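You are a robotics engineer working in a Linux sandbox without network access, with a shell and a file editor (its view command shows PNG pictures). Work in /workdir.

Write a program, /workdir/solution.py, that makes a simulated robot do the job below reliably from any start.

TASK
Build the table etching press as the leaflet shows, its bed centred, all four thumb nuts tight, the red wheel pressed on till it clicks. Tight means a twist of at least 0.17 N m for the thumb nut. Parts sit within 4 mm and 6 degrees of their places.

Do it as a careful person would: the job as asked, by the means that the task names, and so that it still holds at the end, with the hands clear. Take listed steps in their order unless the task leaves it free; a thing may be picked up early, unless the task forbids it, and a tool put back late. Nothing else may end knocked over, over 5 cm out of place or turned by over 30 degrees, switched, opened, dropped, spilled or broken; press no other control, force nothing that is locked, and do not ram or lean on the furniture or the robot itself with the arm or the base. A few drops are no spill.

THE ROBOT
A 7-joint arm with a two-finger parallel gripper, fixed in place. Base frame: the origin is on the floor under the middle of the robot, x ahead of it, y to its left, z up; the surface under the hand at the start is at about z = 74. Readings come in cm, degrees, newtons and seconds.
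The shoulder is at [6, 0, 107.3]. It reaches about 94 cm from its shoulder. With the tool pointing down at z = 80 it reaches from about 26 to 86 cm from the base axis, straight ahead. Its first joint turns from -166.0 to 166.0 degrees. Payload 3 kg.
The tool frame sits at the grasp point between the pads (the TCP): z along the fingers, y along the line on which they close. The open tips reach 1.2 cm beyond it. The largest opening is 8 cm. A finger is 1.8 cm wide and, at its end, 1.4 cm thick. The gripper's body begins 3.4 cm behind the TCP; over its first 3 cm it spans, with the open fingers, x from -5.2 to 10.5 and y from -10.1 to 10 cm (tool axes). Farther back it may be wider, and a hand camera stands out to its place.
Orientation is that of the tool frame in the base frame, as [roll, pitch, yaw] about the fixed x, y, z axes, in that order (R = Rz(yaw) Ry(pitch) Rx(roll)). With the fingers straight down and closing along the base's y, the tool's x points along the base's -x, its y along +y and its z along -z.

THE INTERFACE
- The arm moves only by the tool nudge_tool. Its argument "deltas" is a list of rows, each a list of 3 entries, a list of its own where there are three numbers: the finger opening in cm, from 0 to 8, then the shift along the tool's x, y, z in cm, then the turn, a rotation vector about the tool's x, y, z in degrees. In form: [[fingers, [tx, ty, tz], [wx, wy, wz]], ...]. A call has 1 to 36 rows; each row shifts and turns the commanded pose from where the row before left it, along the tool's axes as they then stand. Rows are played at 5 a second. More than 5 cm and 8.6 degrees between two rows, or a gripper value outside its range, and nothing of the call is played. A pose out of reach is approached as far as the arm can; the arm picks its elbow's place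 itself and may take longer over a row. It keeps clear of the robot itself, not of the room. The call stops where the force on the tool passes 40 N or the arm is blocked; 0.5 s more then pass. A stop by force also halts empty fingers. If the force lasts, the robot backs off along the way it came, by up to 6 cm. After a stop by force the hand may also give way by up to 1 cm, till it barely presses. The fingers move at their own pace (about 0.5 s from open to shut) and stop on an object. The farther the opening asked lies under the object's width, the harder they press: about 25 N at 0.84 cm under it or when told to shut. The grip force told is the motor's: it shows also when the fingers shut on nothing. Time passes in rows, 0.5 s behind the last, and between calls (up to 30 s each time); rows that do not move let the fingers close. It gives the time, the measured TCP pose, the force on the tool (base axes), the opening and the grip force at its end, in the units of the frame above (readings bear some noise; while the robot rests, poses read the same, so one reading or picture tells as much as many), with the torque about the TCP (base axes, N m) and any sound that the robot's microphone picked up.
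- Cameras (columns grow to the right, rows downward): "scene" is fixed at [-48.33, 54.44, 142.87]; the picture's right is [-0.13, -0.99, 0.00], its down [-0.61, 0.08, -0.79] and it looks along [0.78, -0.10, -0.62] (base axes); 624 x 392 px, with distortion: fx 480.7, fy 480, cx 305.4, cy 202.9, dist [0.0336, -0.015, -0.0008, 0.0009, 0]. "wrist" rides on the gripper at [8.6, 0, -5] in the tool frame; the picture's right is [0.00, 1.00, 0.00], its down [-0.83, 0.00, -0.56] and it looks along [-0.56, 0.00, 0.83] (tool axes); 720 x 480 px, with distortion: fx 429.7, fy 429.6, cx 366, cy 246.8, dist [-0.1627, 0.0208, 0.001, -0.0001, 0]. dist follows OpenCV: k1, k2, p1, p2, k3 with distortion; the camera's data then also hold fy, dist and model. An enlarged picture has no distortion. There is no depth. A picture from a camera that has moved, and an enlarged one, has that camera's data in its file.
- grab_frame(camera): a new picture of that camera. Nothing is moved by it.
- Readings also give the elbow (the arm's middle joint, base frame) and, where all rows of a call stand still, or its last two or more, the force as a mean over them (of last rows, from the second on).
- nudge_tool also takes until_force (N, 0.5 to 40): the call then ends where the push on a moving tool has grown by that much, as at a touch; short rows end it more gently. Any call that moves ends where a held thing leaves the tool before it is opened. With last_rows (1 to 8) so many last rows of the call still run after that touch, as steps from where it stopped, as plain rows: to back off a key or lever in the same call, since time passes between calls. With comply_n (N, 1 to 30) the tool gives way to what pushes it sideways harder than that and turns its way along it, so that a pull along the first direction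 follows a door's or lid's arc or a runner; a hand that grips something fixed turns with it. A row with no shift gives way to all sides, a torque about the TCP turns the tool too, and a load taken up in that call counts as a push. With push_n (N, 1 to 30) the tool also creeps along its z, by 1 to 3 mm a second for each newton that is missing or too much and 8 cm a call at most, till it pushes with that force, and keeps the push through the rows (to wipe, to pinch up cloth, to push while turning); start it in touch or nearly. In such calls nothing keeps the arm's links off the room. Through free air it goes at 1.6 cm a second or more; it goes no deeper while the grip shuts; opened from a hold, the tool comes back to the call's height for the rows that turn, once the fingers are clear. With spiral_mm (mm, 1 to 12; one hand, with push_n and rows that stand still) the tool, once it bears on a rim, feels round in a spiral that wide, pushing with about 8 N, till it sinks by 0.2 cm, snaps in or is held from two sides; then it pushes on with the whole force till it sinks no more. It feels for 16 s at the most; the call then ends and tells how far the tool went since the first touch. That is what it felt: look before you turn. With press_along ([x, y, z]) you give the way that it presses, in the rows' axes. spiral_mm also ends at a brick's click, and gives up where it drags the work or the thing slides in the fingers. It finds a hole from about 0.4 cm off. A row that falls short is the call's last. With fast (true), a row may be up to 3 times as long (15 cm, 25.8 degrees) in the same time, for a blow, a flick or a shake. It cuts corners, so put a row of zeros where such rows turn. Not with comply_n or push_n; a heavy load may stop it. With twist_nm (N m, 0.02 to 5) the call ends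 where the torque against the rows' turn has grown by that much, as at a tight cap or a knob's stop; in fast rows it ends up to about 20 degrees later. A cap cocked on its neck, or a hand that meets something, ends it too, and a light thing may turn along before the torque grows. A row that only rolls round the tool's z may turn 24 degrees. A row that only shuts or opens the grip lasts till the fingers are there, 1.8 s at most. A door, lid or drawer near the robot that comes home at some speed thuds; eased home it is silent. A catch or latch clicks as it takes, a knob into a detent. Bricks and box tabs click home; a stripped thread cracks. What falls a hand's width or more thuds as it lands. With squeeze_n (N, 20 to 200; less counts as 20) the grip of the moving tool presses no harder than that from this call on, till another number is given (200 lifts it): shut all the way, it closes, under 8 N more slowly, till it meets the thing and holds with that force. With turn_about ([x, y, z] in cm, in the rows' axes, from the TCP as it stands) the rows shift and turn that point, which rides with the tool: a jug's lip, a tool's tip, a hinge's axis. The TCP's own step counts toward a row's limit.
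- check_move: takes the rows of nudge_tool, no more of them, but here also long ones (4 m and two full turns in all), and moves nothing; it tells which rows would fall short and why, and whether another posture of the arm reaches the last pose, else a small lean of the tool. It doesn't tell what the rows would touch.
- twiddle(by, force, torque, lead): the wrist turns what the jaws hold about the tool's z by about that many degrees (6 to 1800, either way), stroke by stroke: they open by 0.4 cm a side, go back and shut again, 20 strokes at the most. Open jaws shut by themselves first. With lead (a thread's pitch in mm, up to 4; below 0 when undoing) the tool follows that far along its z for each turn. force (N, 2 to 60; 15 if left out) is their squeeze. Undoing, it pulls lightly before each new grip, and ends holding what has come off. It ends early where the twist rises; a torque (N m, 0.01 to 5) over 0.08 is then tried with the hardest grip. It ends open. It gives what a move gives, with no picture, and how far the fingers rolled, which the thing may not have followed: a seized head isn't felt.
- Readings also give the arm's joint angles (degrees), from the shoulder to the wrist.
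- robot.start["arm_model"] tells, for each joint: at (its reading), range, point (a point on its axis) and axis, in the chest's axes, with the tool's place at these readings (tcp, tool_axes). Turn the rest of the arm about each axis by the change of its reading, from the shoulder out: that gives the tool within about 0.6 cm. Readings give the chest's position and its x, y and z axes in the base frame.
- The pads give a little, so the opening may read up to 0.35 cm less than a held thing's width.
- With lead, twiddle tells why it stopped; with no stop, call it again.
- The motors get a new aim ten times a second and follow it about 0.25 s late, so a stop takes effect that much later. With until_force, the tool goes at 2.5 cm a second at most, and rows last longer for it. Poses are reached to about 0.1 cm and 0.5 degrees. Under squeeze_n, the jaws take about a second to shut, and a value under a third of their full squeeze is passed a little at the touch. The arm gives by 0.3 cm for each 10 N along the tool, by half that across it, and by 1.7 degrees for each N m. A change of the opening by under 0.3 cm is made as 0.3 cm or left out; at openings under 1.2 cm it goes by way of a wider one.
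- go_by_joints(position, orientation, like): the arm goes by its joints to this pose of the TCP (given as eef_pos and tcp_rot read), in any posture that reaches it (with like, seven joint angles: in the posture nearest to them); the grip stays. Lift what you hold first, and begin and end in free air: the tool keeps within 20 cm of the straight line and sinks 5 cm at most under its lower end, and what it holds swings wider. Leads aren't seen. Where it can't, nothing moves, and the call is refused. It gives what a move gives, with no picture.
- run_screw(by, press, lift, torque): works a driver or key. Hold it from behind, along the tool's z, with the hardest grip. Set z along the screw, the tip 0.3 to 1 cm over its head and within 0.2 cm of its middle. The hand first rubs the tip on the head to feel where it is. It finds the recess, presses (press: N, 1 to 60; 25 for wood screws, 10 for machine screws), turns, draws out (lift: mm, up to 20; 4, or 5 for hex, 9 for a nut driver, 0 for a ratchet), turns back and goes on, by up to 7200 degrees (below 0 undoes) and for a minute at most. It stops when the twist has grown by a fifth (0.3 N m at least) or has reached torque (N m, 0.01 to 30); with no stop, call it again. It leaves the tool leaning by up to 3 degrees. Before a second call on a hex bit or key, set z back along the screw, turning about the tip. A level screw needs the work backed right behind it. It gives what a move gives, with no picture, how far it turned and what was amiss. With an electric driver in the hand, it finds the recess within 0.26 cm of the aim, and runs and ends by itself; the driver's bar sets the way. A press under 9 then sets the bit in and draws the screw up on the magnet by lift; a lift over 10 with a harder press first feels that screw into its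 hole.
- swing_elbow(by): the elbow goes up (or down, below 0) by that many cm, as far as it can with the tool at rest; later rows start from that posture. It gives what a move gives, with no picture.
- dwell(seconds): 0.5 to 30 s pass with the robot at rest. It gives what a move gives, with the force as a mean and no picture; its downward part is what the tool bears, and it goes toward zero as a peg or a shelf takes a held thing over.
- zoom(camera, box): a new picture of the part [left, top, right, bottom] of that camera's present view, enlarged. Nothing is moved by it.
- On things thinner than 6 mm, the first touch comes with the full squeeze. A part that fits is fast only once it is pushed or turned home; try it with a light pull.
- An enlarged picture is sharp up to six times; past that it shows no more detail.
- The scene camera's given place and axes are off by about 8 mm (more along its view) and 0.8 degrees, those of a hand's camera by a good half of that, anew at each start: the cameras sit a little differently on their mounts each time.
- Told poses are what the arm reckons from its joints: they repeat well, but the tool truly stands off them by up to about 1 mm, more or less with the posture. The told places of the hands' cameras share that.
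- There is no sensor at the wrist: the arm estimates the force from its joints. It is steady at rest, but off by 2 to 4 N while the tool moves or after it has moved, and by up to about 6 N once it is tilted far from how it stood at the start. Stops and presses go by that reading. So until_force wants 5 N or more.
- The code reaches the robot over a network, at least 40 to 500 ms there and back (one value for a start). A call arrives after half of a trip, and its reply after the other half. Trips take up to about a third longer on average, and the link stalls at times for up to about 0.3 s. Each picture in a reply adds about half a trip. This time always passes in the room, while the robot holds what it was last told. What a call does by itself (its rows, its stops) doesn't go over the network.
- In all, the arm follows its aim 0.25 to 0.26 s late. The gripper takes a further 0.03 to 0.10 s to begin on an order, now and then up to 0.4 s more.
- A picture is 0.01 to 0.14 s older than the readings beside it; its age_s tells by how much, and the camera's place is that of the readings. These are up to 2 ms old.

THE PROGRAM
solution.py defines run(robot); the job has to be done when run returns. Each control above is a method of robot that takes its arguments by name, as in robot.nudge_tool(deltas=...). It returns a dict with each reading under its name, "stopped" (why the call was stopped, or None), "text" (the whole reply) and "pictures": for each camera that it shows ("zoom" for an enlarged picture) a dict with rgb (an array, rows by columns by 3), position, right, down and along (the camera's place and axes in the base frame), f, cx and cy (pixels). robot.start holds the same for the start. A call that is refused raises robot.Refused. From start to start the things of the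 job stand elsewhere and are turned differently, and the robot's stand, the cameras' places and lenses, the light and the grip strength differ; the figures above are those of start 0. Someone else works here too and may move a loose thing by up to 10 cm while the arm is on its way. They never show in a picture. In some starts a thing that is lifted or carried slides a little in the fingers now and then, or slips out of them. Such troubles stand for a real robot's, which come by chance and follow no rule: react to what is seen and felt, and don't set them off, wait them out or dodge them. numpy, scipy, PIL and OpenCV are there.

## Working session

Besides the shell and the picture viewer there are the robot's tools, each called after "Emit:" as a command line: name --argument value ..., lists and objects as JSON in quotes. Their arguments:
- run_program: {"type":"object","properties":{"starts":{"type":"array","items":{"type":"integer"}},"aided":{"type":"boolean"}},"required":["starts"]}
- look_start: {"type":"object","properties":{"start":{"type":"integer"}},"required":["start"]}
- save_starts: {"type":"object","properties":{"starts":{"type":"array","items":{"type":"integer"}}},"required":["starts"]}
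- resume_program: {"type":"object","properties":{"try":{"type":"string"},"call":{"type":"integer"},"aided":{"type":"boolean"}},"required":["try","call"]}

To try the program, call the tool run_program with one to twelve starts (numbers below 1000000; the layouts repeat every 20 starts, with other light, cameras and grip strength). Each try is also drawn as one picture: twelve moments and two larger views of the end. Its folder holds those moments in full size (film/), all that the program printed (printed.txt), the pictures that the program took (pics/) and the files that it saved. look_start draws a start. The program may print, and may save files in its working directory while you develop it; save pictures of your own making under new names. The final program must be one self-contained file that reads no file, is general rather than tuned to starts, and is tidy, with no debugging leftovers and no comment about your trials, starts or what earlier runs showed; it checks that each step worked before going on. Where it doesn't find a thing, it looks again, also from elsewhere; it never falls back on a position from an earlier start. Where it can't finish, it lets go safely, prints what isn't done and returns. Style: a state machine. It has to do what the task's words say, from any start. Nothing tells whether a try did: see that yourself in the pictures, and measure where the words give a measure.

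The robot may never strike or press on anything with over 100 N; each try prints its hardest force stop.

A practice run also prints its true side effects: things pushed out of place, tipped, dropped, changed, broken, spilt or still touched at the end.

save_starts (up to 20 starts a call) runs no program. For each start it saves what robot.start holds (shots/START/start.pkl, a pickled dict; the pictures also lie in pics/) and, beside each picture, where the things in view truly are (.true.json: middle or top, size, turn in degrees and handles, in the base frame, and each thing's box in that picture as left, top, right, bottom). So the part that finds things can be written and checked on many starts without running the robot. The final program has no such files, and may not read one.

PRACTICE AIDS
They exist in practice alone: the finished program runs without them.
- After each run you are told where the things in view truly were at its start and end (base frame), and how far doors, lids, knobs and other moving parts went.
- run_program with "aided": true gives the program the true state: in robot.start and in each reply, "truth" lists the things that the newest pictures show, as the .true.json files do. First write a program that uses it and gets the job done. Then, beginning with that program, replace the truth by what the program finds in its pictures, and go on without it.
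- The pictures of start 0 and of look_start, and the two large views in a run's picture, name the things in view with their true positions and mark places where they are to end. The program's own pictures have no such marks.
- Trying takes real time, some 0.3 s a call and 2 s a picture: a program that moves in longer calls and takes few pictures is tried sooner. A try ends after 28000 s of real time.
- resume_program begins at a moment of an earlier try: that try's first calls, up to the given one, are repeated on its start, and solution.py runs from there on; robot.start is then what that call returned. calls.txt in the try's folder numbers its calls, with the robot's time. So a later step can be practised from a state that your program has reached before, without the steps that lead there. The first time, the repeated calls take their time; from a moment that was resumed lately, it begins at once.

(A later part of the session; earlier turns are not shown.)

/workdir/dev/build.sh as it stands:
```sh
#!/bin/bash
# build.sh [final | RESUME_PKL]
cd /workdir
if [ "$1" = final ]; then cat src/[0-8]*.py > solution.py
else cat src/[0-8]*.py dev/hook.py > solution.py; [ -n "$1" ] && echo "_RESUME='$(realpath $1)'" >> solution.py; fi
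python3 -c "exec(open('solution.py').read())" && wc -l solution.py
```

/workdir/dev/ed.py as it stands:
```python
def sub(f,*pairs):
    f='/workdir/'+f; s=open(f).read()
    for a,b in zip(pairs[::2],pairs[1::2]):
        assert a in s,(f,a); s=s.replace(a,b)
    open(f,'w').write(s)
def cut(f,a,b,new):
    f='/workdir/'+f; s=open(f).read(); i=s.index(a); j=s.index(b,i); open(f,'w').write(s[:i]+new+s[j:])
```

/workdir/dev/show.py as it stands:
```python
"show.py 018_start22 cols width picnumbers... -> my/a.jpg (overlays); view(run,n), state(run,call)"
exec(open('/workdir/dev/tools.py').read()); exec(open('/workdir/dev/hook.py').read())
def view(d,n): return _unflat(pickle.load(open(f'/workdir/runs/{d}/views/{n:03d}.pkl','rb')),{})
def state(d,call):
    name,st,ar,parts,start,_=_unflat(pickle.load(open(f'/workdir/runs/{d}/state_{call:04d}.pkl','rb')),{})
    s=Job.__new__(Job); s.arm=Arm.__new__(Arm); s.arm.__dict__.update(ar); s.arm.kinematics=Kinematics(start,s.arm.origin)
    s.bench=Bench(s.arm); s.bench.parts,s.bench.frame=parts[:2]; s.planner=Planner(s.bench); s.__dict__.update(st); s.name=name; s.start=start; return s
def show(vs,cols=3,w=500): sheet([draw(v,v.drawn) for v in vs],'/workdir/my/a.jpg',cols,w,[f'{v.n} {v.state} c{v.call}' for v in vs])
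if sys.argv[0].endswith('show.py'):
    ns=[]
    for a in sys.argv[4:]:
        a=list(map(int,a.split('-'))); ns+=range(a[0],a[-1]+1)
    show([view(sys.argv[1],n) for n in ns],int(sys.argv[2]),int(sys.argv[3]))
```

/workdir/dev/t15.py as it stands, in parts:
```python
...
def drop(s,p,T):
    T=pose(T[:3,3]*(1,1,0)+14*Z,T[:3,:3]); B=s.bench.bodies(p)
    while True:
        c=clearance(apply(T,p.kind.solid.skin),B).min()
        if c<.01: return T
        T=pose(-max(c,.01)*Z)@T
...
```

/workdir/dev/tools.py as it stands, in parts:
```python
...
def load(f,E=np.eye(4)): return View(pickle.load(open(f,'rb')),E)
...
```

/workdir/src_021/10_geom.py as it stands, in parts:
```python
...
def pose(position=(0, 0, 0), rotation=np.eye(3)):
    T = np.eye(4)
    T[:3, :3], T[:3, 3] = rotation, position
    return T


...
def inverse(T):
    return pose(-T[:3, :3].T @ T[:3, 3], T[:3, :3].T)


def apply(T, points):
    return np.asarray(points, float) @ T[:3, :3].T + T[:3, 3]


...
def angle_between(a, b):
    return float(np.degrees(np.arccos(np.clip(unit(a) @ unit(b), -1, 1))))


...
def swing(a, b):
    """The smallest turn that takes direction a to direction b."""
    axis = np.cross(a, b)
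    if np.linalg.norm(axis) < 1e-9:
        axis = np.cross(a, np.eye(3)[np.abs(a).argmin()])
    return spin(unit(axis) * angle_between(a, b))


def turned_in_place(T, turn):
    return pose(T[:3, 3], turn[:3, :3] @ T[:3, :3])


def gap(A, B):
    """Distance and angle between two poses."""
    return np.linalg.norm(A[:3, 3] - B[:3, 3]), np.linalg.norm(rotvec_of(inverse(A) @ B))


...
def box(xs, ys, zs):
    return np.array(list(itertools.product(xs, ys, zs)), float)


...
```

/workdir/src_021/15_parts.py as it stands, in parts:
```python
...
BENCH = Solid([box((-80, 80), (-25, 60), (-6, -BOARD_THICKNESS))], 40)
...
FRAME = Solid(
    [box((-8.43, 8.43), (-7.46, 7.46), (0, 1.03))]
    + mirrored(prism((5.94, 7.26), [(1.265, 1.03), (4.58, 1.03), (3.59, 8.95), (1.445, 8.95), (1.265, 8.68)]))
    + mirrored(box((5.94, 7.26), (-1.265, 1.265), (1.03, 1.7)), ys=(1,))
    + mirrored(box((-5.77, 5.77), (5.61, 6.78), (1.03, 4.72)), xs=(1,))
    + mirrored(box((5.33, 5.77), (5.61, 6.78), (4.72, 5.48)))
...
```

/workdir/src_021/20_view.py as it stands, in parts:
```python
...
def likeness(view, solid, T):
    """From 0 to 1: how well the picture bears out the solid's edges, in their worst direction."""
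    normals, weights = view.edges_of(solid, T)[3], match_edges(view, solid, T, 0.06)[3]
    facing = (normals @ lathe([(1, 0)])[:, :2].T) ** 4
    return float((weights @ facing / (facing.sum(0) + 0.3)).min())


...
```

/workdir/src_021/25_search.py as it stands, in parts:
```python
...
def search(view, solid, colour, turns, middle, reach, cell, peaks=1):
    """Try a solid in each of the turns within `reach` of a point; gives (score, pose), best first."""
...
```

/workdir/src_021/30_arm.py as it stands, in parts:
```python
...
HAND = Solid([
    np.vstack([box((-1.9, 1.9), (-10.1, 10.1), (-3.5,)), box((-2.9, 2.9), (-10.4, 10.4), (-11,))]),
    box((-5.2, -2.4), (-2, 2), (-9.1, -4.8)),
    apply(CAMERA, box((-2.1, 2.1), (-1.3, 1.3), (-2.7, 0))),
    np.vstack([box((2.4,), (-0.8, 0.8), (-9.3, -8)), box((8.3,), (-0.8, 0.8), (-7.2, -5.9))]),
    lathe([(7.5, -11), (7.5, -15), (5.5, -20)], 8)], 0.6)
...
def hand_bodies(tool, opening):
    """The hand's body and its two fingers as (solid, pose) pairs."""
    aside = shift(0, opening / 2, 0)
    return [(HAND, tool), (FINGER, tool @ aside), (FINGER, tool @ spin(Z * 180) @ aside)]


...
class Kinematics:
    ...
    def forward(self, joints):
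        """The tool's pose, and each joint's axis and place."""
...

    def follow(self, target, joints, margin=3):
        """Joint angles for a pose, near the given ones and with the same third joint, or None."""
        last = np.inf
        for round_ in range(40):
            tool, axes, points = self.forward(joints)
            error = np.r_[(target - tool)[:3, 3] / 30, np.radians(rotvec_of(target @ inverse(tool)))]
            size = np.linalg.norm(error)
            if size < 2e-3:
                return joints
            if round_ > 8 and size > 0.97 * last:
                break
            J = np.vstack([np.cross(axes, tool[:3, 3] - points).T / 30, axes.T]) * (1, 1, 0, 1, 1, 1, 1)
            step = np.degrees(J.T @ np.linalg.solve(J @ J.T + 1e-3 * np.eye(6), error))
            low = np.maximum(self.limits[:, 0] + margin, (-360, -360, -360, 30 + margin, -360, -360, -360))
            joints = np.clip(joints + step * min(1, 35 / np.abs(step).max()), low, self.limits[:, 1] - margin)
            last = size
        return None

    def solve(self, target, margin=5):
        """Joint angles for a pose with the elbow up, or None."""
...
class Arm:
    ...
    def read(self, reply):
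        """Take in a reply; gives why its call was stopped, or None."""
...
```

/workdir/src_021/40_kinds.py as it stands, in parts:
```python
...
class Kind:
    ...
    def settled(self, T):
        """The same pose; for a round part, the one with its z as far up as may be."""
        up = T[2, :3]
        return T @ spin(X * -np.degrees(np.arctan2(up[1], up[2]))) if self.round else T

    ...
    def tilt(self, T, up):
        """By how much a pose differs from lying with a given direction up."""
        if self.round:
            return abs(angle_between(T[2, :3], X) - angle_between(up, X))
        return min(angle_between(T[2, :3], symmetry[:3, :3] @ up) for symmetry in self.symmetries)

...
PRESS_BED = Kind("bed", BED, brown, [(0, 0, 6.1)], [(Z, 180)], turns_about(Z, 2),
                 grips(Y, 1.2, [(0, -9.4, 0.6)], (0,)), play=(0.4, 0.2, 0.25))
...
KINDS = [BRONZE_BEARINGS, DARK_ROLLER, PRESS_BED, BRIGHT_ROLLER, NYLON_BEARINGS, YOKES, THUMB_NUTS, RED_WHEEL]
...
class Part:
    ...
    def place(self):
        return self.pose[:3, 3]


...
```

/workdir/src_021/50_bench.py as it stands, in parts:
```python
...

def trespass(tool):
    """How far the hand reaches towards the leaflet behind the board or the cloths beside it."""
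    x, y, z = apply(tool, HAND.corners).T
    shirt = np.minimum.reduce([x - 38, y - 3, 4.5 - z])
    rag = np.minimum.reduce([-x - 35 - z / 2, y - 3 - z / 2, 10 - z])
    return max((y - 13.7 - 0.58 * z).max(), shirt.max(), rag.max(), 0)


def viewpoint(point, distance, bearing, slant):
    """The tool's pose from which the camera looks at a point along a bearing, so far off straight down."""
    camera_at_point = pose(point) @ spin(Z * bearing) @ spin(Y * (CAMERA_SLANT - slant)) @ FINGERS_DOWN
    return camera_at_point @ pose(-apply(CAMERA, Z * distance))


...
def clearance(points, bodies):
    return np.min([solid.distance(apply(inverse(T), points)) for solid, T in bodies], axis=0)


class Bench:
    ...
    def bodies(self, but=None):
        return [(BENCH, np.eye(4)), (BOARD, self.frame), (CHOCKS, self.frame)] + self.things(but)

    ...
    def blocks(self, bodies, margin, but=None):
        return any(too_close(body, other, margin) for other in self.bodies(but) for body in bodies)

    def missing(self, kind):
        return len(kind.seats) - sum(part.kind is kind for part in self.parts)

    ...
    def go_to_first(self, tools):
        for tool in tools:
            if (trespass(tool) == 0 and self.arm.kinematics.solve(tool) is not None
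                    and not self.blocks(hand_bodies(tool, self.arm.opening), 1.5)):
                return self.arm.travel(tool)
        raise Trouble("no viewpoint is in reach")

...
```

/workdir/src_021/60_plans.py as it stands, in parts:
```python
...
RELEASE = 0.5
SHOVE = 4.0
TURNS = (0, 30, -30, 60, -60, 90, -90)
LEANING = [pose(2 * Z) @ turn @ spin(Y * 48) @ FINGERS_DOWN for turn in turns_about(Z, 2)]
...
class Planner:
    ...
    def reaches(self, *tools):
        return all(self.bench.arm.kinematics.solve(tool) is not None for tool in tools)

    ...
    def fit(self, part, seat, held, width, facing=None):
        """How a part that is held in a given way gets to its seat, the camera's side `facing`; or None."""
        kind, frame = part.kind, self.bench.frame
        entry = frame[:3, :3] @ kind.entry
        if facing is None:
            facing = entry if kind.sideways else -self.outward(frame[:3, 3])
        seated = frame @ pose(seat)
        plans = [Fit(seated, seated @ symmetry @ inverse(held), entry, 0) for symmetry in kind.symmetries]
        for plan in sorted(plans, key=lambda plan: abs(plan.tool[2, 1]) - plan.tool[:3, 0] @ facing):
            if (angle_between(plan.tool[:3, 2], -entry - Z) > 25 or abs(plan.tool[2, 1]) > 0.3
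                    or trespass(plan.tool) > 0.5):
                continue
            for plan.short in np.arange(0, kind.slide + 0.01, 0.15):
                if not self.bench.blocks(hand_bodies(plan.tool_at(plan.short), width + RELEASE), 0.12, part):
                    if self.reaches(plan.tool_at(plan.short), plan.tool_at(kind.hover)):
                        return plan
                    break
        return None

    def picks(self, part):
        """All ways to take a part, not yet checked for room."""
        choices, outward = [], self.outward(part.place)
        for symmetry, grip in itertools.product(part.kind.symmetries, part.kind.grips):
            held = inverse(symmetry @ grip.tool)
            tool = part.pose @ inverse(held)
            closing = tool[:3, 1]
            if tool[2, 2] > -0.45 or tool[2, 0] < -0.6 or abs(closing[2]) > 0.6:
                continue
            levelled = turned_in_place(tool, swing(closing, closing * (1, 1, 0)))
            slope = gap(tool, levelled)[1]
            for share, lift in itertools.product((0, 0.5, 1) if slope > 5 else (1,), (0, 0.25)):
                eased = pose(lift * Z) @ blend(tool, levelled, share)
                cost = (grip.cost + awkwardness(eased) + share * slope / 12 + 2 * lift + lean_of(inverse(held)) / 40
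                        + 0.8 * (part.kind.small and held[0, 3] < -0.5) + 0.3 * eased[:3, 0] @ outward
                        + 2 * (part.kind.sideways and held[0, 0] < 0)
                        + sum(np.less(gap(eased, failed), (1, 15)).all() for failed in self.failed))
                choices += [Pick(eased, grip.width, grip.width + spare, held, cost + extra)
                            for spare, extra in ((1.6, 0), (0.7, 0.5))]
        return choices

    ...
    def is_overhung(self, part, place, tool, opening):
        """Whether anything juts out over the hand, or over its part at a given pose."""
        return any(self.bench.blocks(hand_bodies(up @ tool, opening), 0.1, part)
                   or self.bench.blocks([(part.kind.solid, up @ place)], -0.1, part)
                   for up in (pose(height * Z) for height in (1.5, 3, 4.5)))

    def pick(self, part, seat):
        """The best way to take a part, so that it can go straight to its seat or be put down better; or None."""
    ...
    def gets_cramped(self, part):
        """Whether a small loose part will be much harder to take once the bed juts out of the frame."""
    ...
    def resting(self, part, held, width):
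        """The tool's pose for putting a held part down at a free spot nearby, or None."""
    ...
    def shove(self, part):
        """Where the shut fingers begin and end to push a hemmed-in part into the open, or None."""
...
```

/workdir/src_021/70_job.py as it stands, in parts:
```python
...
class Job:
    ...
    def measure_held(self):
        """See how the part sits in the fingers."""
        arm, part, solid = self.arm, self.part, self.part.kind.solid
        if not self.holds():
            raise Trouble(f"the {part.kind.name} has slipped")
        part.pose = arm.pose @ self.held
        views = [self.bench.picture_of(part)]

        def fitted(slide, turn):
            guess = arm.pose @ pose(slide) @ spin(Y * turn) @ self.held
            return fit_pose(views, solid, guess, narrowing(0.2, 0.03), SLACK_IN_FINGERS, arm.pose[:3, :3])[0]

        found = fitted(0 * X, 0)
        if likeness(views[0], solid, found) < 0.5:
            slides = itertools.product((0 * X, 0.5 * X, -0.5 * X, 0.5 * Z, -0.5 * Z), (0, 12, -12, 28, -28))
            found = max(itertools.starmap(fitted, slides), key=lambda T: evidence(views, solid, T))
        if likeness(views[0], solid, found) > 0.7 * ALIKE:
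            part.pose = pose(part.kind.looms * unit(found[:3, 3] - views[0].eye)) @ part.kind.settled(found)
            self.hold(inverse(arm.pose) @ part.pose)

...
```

View /workdir/runs/021_start62/film.png

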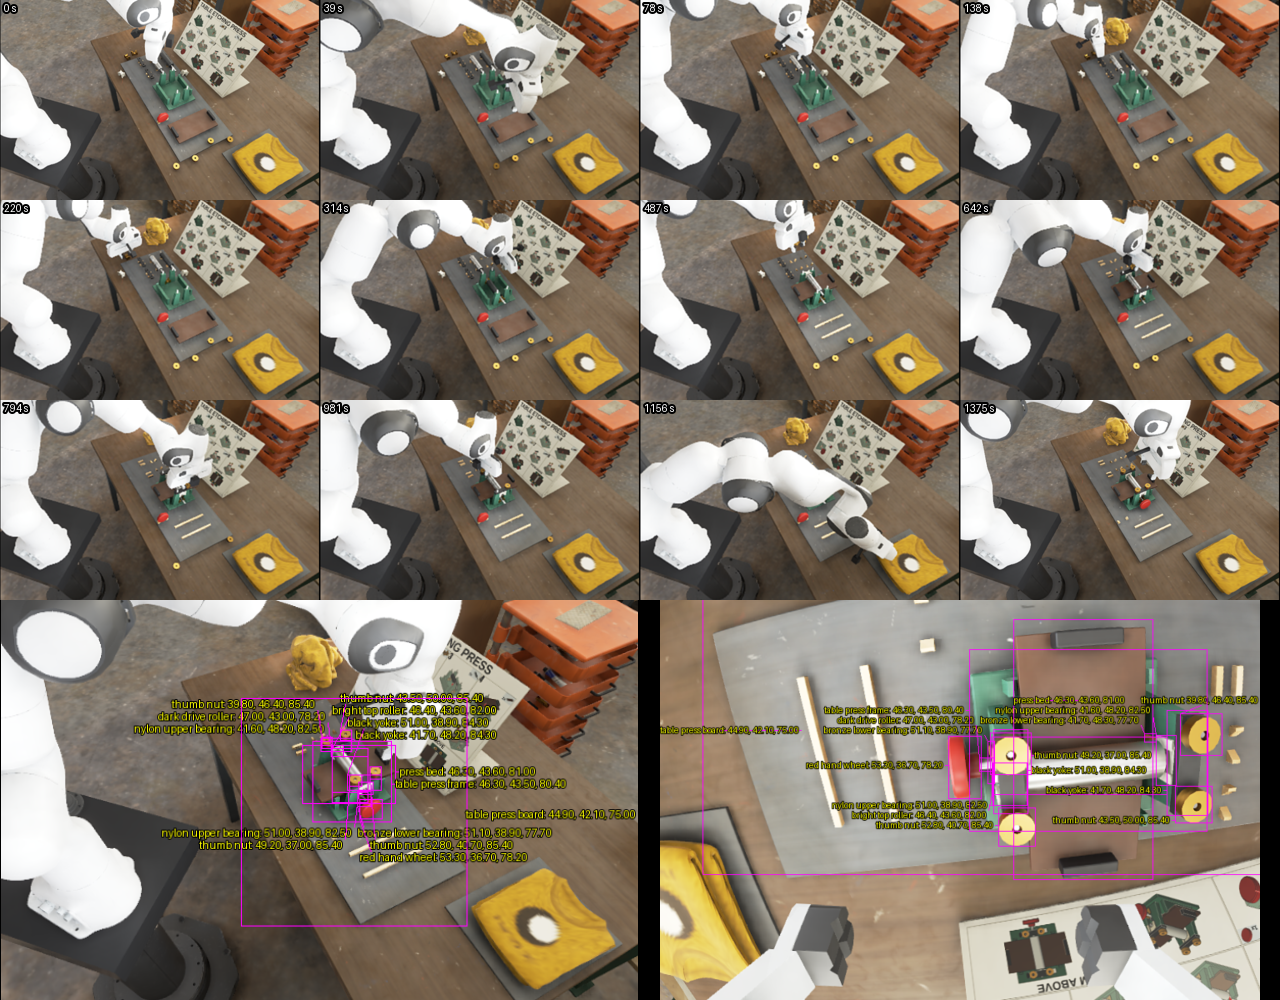

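```bash
cd /workdir; cat > /tmp/t.py <<'E'
exec(open('/workdir/dev/show.py').read())
import glob
def hubs(K,tool):
    j=K.solve(tool)
    if j is None: return None
    _,ax,pt=K.forward(j); return np.array([pt[5],pt[5]+8*ax[5],pt[5]-8*ax[5],apply(tool,-24*Z)]),j
def leaf(P): return (13.7+.58*P[:,2]-P[:,1])/1.156
B=[(BENCH,np.eye(4)),(FRAME,np.eye(4))]
s=state('021_start62',580); K=s.arm.kinematics
P,j=hubs(K,s.arm.pose@pose(7*Z)); print(P,j,clearance(P,B),leaf(P))
for n in (118,122,124,128):
    P,j=hubs(K,view('021_start62',n).tool@pose(5*Z)); print(n,j,clearance(P,B),leaf(P))
out=[]
for d in sorted(glob.glob('/workdir/runs/02[01]*')):
    d=d.split('/')[-1]; K=state(d,int(sorted(glob.glob(f'/workdir/runs/{d}/state_*'))[0][-8:-4])).arm.kinematics
    for f in glob.glob(f'/workdir/runs/{d}/views/*'):
        o=dict(pickle.load(open(f,'rb'))[1][2])
        if o['state']=='find_press': continue
        h=hubs(K,o['tool'])
        if h: out.append((d,o['n'],o['state'],clearance(h[0],B),leaf(h[0])))
for k in (1,2): 
    for o in sorted(out,key=lambda o:o[3][k])[:4]: print(k,*o)
for o in sorted(out,key=lambda o:o[4].min())[:6]: print('leaf',*o)
E
python3 /tmp/t.py; python3 -c "
from PIL import Image
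a=Image.open('/workdir/runs/021_start62/film/10_1156s.png'); print(a.size); w,h=a.size
a=a.crop((int(w*.5),int(h*.45),w,h)).resize((700,484),Image.LANCZOS); b=Image.open('/workdir/my/a.jpg').crop((0,0,420,280)).resize((726,484))
c=Image.new('RGB',(1426,484)); c.paste(a,(0,0)); c.paste(b,(700,0)); c.save('/workdir/my/b.jpg')"
```

```text
[[13.09  2.89 20.45]
 [ 7.85 -1.14 15.93]
 [18.32  6.91 24.96]
 [ 9.54 11.01 17.31]] [ 35.07  56.37   0.    80.79 -56.07  71.7  -43.62] [ 9.45  4.93 16.01  8.4 ] [19.61 20.83 18.39 11.01]
118 [  14.29   54.42    0.     82.73   49.89   37.92 -116.58] [22.39 24.62 18.23 24.26] [27.23 23.71 30.76 26.63]
122 [ 21.13  51.83   0.    91.51  63.69  12.3  -99.93] [18.49 18.12 16.14 23.96] [25.8  22.16 29.44 28.51]
124 [  14.12   54.8     0.     82.24   49.97   38.44 -116.61] [22.26 24.5  18.08 24.06] [27.16 23.64 30.68 26.52]
128 [ 17.49  54.26   0.    82.39  16.96  33.53 -85.55] [22.75 17.98 21.15 27.23] [25.82 22.27 29.38 23.12]
1 021_start60 76 grip [ 5.03  6.91  5.81 12.28] [20.19 25.22 15.16 20.87]
1 021_start60 77 set_down [ 8.99 10.55  9.48 16.25] [22.22 27.21 17.23 22.79]
1 021_start60 75 approach [11.12 11.21 11.88 18.34] [25.24 30.34 20.14 26.18]
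1 020_start54 133 grip [12.61 11.22 16.26 16.66] [22.01 21.07 22.95 16.19]
2 021_start60 76 grip [ 5.03  6.91  5.81 12.28] [20.19 25.22 15.16 20.87]
2 021_start63 42 grip [10.34 14.31  8.48 14.34] [24.79 27.46 22.11 20.42]
2 021_start60 77 set_down [ 8.99 10.55  9.48 16.25] [22.22 27.21 17.23 22.79]
2 020_start58 43 grip [12.2  17.36 10.52 16.61] [25.03 27.22 22.85 20.55]
leaf 020_start51 211 approach [24.42 17.23 29.08 22.6 ] [16.19 13.23 19.15  7.46]
leaf 020_start51 206 approach [23.26 15.93 29.2  22.61] [16.46 13.76 19.16  7.62]
leaf 020_start51 212 grip [21.73 17.42 24.11 17.79] [18.54 16.03 21.04  9.59]
leaf 021_start66 45 grip [11.76 11.75 11.77 15.97] [18.9  20.71 17.09 13.23]
leaf 021_start60 76 grip [ 5.03  6.91  5.81 12.28] [20.19 25.22 15.16 20.87]
leaf 021_start66 46 set_down [15.79 15.78 15.8  19.13] [20.97 22.78 19.16 15.31]
(640, 400)
```

View /workdir/my/b.jpg

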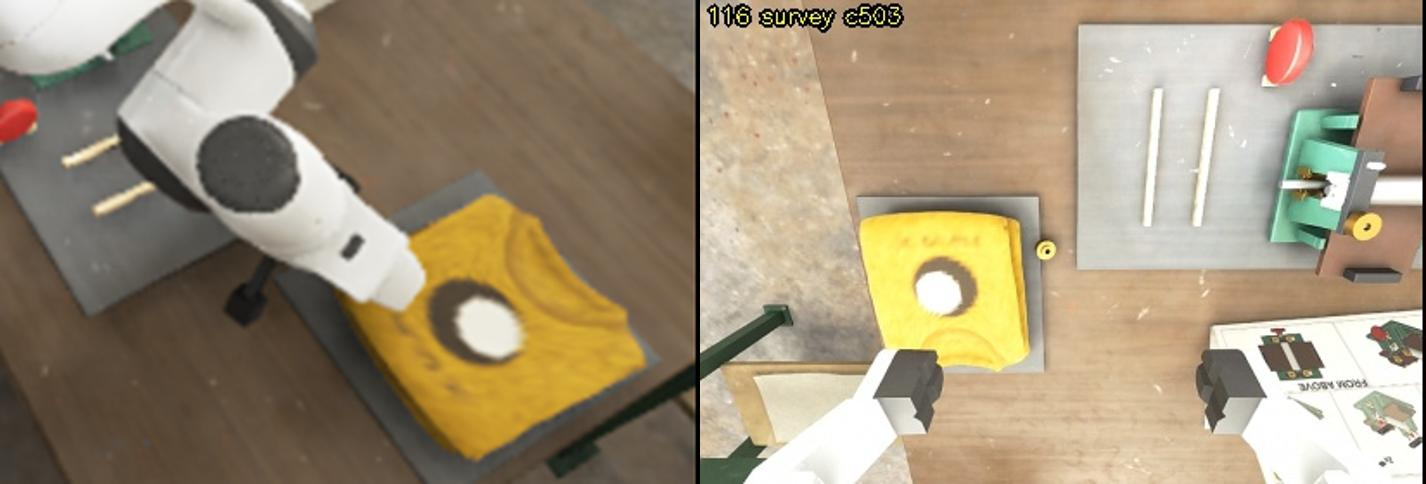

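```bash
cd /workdir; cat > /tmp/e.py <<'E'
exec(open('/workdir/dev/ed.py').read())
cut('src/50_bench.py','def trespass(tool):','def viewpoint','''HAND_OUTLINE = np.vstack([HAND.corners, box((-0.9, 0.9), (-3.5, 3.5), (1.2,))])
WRIST_ROOM = 6.5


def past_leaflet(points):
    return (points @ (0, 1, -0.58)).max() - 13.7


def trespass(tool):
    """How far the hand reaches towards the leaflet behind the board or the cloths beside it."""
    points = apply(tool, HAND_OUTLINE)
    x, y, z = points.T
    shirt = np.minimum.reduce([x - 36.5 - z / 2, y - 3, 4.5 - z])
    rag = np.minimum.reduce([-x - 35 - z / 2, y - 3 - z / 2, 10 - z])
    return max(past_leaflet(points), shirt.max(), rag.max(), 0)


''')
sub('src/50_bench.py','''    def missing(self, kind):''','''    def admits(self, tool):
        """Whether the arm reaches a pose with its wrist clear of the press and the leaflet."""
        joints = self.arm.kinematics.solve(tool)
        if joints is None:
            return False
        wrist = self.arm.kinematics.wrist(joints)
        return min(clearance(wrist, self.bodies()).min(), -past_leaflet(wrist)) > WRIST_ROOM

    def missing(self, kind):''','''            if (trespass(tool) == 0 and self.arm.kinematics.solve(tool) is not None
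                    and not self.blocks(hand_bodies(tool, self.arm.opening), 1.5)):
''','''            if not trespass(tool) and self.admits(tool) and not self.blocks(hand_bodies(tool, self.arm.opening), 1.5):
''')
sub('src/30_arm.py','''    def follow(self, target, joints, margin=3):''','''    def wrist(self, joints):
        """The middles of the wrist's three bulges."""
        tool, axes, points = self.forward(joints)
        return np.array([points[5], points[5] + 8 * axes[5], apply(tool, -24 * Z)])

    def follow(self, target, joints, margin=3):''')
sub('src/60_plans.py','''        return all(self.bench.arm.kinematics.solve(tool) is not None for tool in tools)''','''        return all(map(self.bench.admits, tools))''',
'''+ sum(np.less(gap(eased, failed), (1, 15)).all() for failed in self.failed))''','''+ 2 * sum(np.less(gap(eased, failed), (1, 35)).all() for failed in self.failed))''',
'''                        return plan
''','''                        return replace(plan, short=LET_GO_EARLY * plan.short)
''','''SHOVE = 4.0
''','''LET_GO_EARLY = 1.07
SHOVE = 4.0
''')
sub('src/70_job.py','''        if likeness(views[0], solid, found) < 0.5:
''','''        if likeness(views[0], solid, found) < 0.5 or gap(found, part.pose)[0] > 0.35:
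''')
E
python3 /tmp/e.py; dev/build.sh; cat > dev/t16.py <<'E'
"offline planning of whole layouts from the first survey"
exec(open('/workdir/dev/show.py').read())
import re
Planner.pick=_pp_
exec(re.search(r'def drop.*?\nfor',open('/workdir/dev/t15.py').read(),re.S)[0][:-3])
for d in sys.argv[1:]:
    c=int(re.findall(r'== choose call (\d+)',open(f'/workdir/runs/{d}/log.txt').read())[0]); s=state(d,c); s.arm.load=np.zeros((0,3)); res=[]
    def work(p,seat):
        kind=p.kind; out=''
        for n in range(6):
            k=s.planner.pick(p,seat)
            if k is None:
                w=s.planner.shove(p)
                if w is None: return out+'NOPICK'
                out+='shove '; p.pose=drop(s,p,pose(.85*(w[1]-w[0])[:3,3])@p.pose); continue
            out+='%.0f'%abs(k.cost)+'m'*(k.margin==0)+('T%.1f'%trespass(k.tool) if trespass(k.tool) else '')+'O'*s.planner.is_overhung(p,p.pose,k.tool,k.width); held=pose((inverse(k.tool)@p.pose)[:3,3],k.held[:3,:3])
            if seat and s.planner.fit(p,seat,held,k.width): p.seat=seat; p.pose=pose(seat); return out
            t=s.planner.resting(p,held,k.width)
            if t is None: return out+'NOREST'
            p.set_downs+=1; T=t@held; tilt,i=min((kind.tilt(T,u),i) for i,(u,_) in enumerate(kind.ups)); out+='>'
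            if kind.round: T=kind.settled(T)
            u=max(((T@S)[:3,:3]@kind.ups[i][0] for S in kind.symmetries),key=lambda u:u[2]); p.pose=drop(s,p,turned_in_place(T,swing(u,Z)))
            if not seat: return out
        return out+'LOOP'
    for kind,seat in s.steps:
        if kind is PRESS_BED:
            for p in list(s.bench.parts):
                if s.planner.gets_cramped(p): res.append('('+work(p,None)+')')
        loose=[p for p in s.bench.parts if p.kind is kind and not p.seat]
        res.append(work(min(loose,key=lambda p:angle_between(p.pose[:3,2],Z)),seat) if loose else '-')
    print(d,' '.join(res),flush=True)
E
(timeout 570 python3 dev/t16.py 021_start6{0,1,2,3,4} 020_start5{1,2,3} & timeout 570 python3 dev/t16.py 021_start6{5,6,7,8,9} 020_start5{4,6,8} 019_start50; wait)
```

```text
1972 solution.py
021_start60 0 - 0 0 0 0 15T1.8>0 0 1 0 0 0 1 1
021_start65 0 0 0 (4>) 0 0 0 0 0 0 0 0 0 0 1
021_start61 0 0 0 (8>) 0 0 0 0 0 0 0 0 0 0 2
021_start66 0 0 0 (19T3.8>) 0 0 0 11>0 0 1 0 0 0 1 1
021_start62 0 0 1 (11T1.0>) 0 0 0 0 0 0 0 1 0 1 2
021_start67 0 6>0 1 0 0 0 17>13>0 0 0 0 1 6T0.5 10>0 2
021_start63 0 4 1T0.1 (8>) 0 0 0 0 0 0 0 0 0 0 1
021_start68 0 1m 0 0 0 2 0 0 0 0 6T1.1 0 0 2
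021_start64 0 0 0 0 0 14>0 20>11>0 0 0 0 0 0 0 1
021_start69 0 0 1 0 0 0 0 0 0 0 0 0 12>0 2
020_start51 0 5>0 0 0 0 0 0 1 0 0 0 0 1 2
020_start54 0 5>0 0 0 0 0 0 0 0 0 0 1 - 1
020_start52 0 0 0 0 0 0 0 1 0 0 0 1 12>0 1
020_start56 0 0 1 0 0 0 13>0 0 0 0 0 0 0 2
020_start53 0 6>0 0 0 0 0 0 0 0 0 0 0 0 1
020_start58 0 0 1 0 0 0 11>0 1 0 0 0 0 0 2
019_start50 0 2 0 0 0 0 13>0 0 0 0 0 0 0 1
```

```bash
cd /workdir; grep -B1 "pick cost" runs/021*/log.txt | grep -B1 "tresp [1-9]\|tresp 0.[1-9]\|cost [4-9]\.\|cost 1[0-9]" | grep -v "^--" | sed 's/runs.021_start//; s/.log.txt.//; s/call.*real=[0-9]*//; s/margin.*//' | tr -s ' ' | paste - - | cut -c1-130 | awk '!s[$1 $4 substr($6,1,3)]++'; cat > /tmp/t.py <<'E'
exec(open('/workdir/dev/show.py').read())
import re
Planner.pick=_pp_
for d in ('021_start60','021_start66','021_start62','021_start67','021_start68'):
    c=int(re.findall(r'== choose call (\d+)',open(f'/workdir/runs/{d}/log.txt').read())[0]); s=state(d,c); s.arm.load=np.zeros((0,3))
    for p in list(s.bench.parts):
        if p.kind.small and p.place[1]>4:
          for bed in (0,1):
            keep=s.bench.parts; s.bench.parts=[q for q in keep if q.kind not in KINDS[:2+2*bed] or q is p]+[Part(k,pose(q),[],q) for k in KINDS[:2+2*bed] for q in k.seats]
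            k=s.planner.pick(p,p.kind.seats[0] if bed else None); s.bench.parts=keep
            if k is None: print(d,p.kind.name,p.place,bed,None); continue
            P=apply(k.tool,HAND_OUTLINE)
            print(d[-2:],p.kind.name[:5],p.place,'tilt %.0f'%angle_between(p.pose[:3,2],Z),bed,'cost %.1f T %.1f leaf %.1f'%(k.cost,trespass(k.tool),past_leaflet(P)),P[(P@(0,1,-.58)).argmax()],'z',k.tool[:3,2])
E
python3 /tmp/t.py
```

```text
60== approach nylon bearing [-23.11 12.67 0.76] tilt 20	60 pick cost 13.5 lean 30 tresp 1.2 
61 pick cost 3.1 lean 1 tresp 0.0 	61 pick cost 7.5 lean 32 tresp 0.0 
61 pick cost 9.4 lean 13 tresp 0.0 	61== approach nylon bearing [ -6.18 -16.96 0.63] tilt 71
61 pick cost 10.7 lean 13 tresp 0.0 	62 pick cost 3.1 lean 1 tresp 0.0 
62 pick cost 10.5 lean 11 tresp 1.0 	62 pick cost 14.4 lean 9 tresp 2.5 
62== approach nylon bearing [-9.03 12. 0.92] tilt 20	62 pick cost 10.5 lean 11 tresp 1.0 
63== approach bronze bearing [-33.72 0.1 0.37] tilt 27	63 pick cost 4.4 lean 20 tresp 0.0 
63== approach dark roller [-21.51 7.97 1.55] tilt 0	63 pick cost 1.2 lean 13 tresp 0.1 
63 pick cost 2.7 lean 0 tresp 0.0 	63 pick cost 7.5 lean 33 tresp 0.0 
63 pick cost 11.3 lean 6 tresp 0.0 	63== approach nylon bearing [ 1.1 -17.04 0.93] tilt 73
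63 pick cost 7.5 lean 33 tresp 0.0 	64== approach nylon bearing [-30.95 -16.44 0.66] tilt 115
64 pick cost 13.9 lean 35 tresp 0.0 	64== approach nylon bearing [-21.89 -12.1 1.69] tilt 90
64 pick cost 11.5 lean 60 tresp 0.0 	65 pick cost 3.0 lean 1 tresp 0.0 
65 pick cost 4.4 lean 0 tresp 0.0 	65 pick cost 17.4 lean 0 tresp 1.9 
65== approach nylon bearing [-5.15 11.04 1.21] tilt 0	65 pick cost 4.4 lean 0 tresp 0.0 
65== approach thumb nut [ 19.41 -18.71 0.39] tilt 90	65 pick cost 10.0 lean 50 tresp 0.0 
66 pick cost 3.0 lean 1 tresp 0.0 	66 pick cost 19.1 lean 0 tresp 3.8 
66 pick cost 39.8 lean 0 tresp 8.4 	66== approach nylon bearing [-4.09 14.81 0.45] tilt 0
66 pick cost 19.1 lean 0 tresp 3.8 	66== approach nylon bearing [-28.01 -18.22 0.22] tilt 90
66 pick cost 11.1 lean 50 tresp 0.0 	67 pick cost 3.1 lean 2 tresp 0.0 
67 pick cost 17.5 lean 3 tresp 0.0 	67 pick cost 17.5 lean 3 tresp 0.0 
67== approach nylon bearing [ 4. -16.58 0.64] tilt 113	67 pick cost 17.5 lean 3 tresp 0.0 
67== approach nylon bearing [ 4.07 -16.65 0.7 ] tilt 70	67 pick cost 10.8 lean 0 tresp 0.0 
67== approach thumb nut [33. 5.4 0.2] tilt 44	67 pick cost 5.6 lean 20 tresp 0.5 
67== approach thumb nut [ 33.3 -10.09 0.25] tilt 89	67 pick cost 10.2 lean 49 tresp 0.0 
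68 pick cost 3.1 lean 1 tresp 0.0 	68 pick cost 5.7 lean 10 tresp 0.0 
68 pick cost 5.7 lean 10 tresp 0.0 	68== approach thumb nut [33.55 7.66 -0.1 ] tilt 1
68 pick cost 5.8 lean 20 tresp 1.1 	69== approach thumb nut [ 17.39 -16.85 0.39] tilt 90
69 pick cost 12.0 lean 32 tresp 0.0 	
60 nylon [-23.11  12.67   0.76] tilt 20 0 cost 14.6 T 1.8 leaf 1.8 [-15.47  19.28   6.57] z [-0.24  0.25 -0.94]
60 nylon [-23.11  12.67   0.76] tilt 20 1 cost 14.6 T 1.8 leaf 1.8 [-15.47  19.28   6.57] z [-0.24  0.25 -0.94]
66 nylon [-4.09 14.81  0.45] tilt 0 0 cost 19.1 T 3.8 leaf 3.8 [-12.36  20.62   5.46] z [ 0.  0. -1.]
66 nylon [-4.09 14.81  0.45] tilt 0 1 cost 39.8 T 8.4 leaf 8.4 [-0.95 24.75  4.51] z [-0.  0. -1.]
62 nylon [-9.03 12.    0.92] tilt 20 0 cost 10.5 T 1.0 leaf 1.0 [-10.92  19.82   8.76] z [ 0.    0.18 -0.98]
62 nylon [-9.03 12.    0.92] tilt 20 1 cost 10.7 T 2.5 leaf 2.5 [-10.84  19.56   5.81] z [-0.   -0.16 -0.99]
62 thumb [33.1   8.61  0.06] tilt 14 0 cost 5.2 T 0.1 leaf 0.1 [29.8  17.48  6.28] z [-0.09  0.13 -0.99]
62 thumb [33.1   8.61  0.06] tilt 14 1 cost 1.3 T 0.0 leaf -0.5 [29.2  17.04  6.55] z [ 0.05  0.22 -0.97]
67 thumb [33.   5.4  0.2] tilt 44 0 cost 6.5 T 0.0 leaf -0.3 [33.61 15.9   4.29] z [-0.24 -0.05 -0.97]
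67 thumb [33.   5.4  0.2] tilt 44 1 cost 5.6 T 0.5 leaf -3.7 [29.82 13.85  6.69] z [-0.35  0.05 -0.94]
68 thumb [33.55  7.66 -0.1 ] tilt 1 0 cost 9.8 T 1.3 leaf 1.3 [34.47 17.77  4.82] z [-0.17  0.04 -0.98]
68 thumb [33.55  7.66 -0.1 ] tilt 1 1 cost 5.8 T 1.1 leaf 1.1 [38.73 16.89  3.64] z [-0.34  0.07 -0.94]
```

```bash
cd /workdir; dev/build.sh
```

```text
1972 solution.py
```

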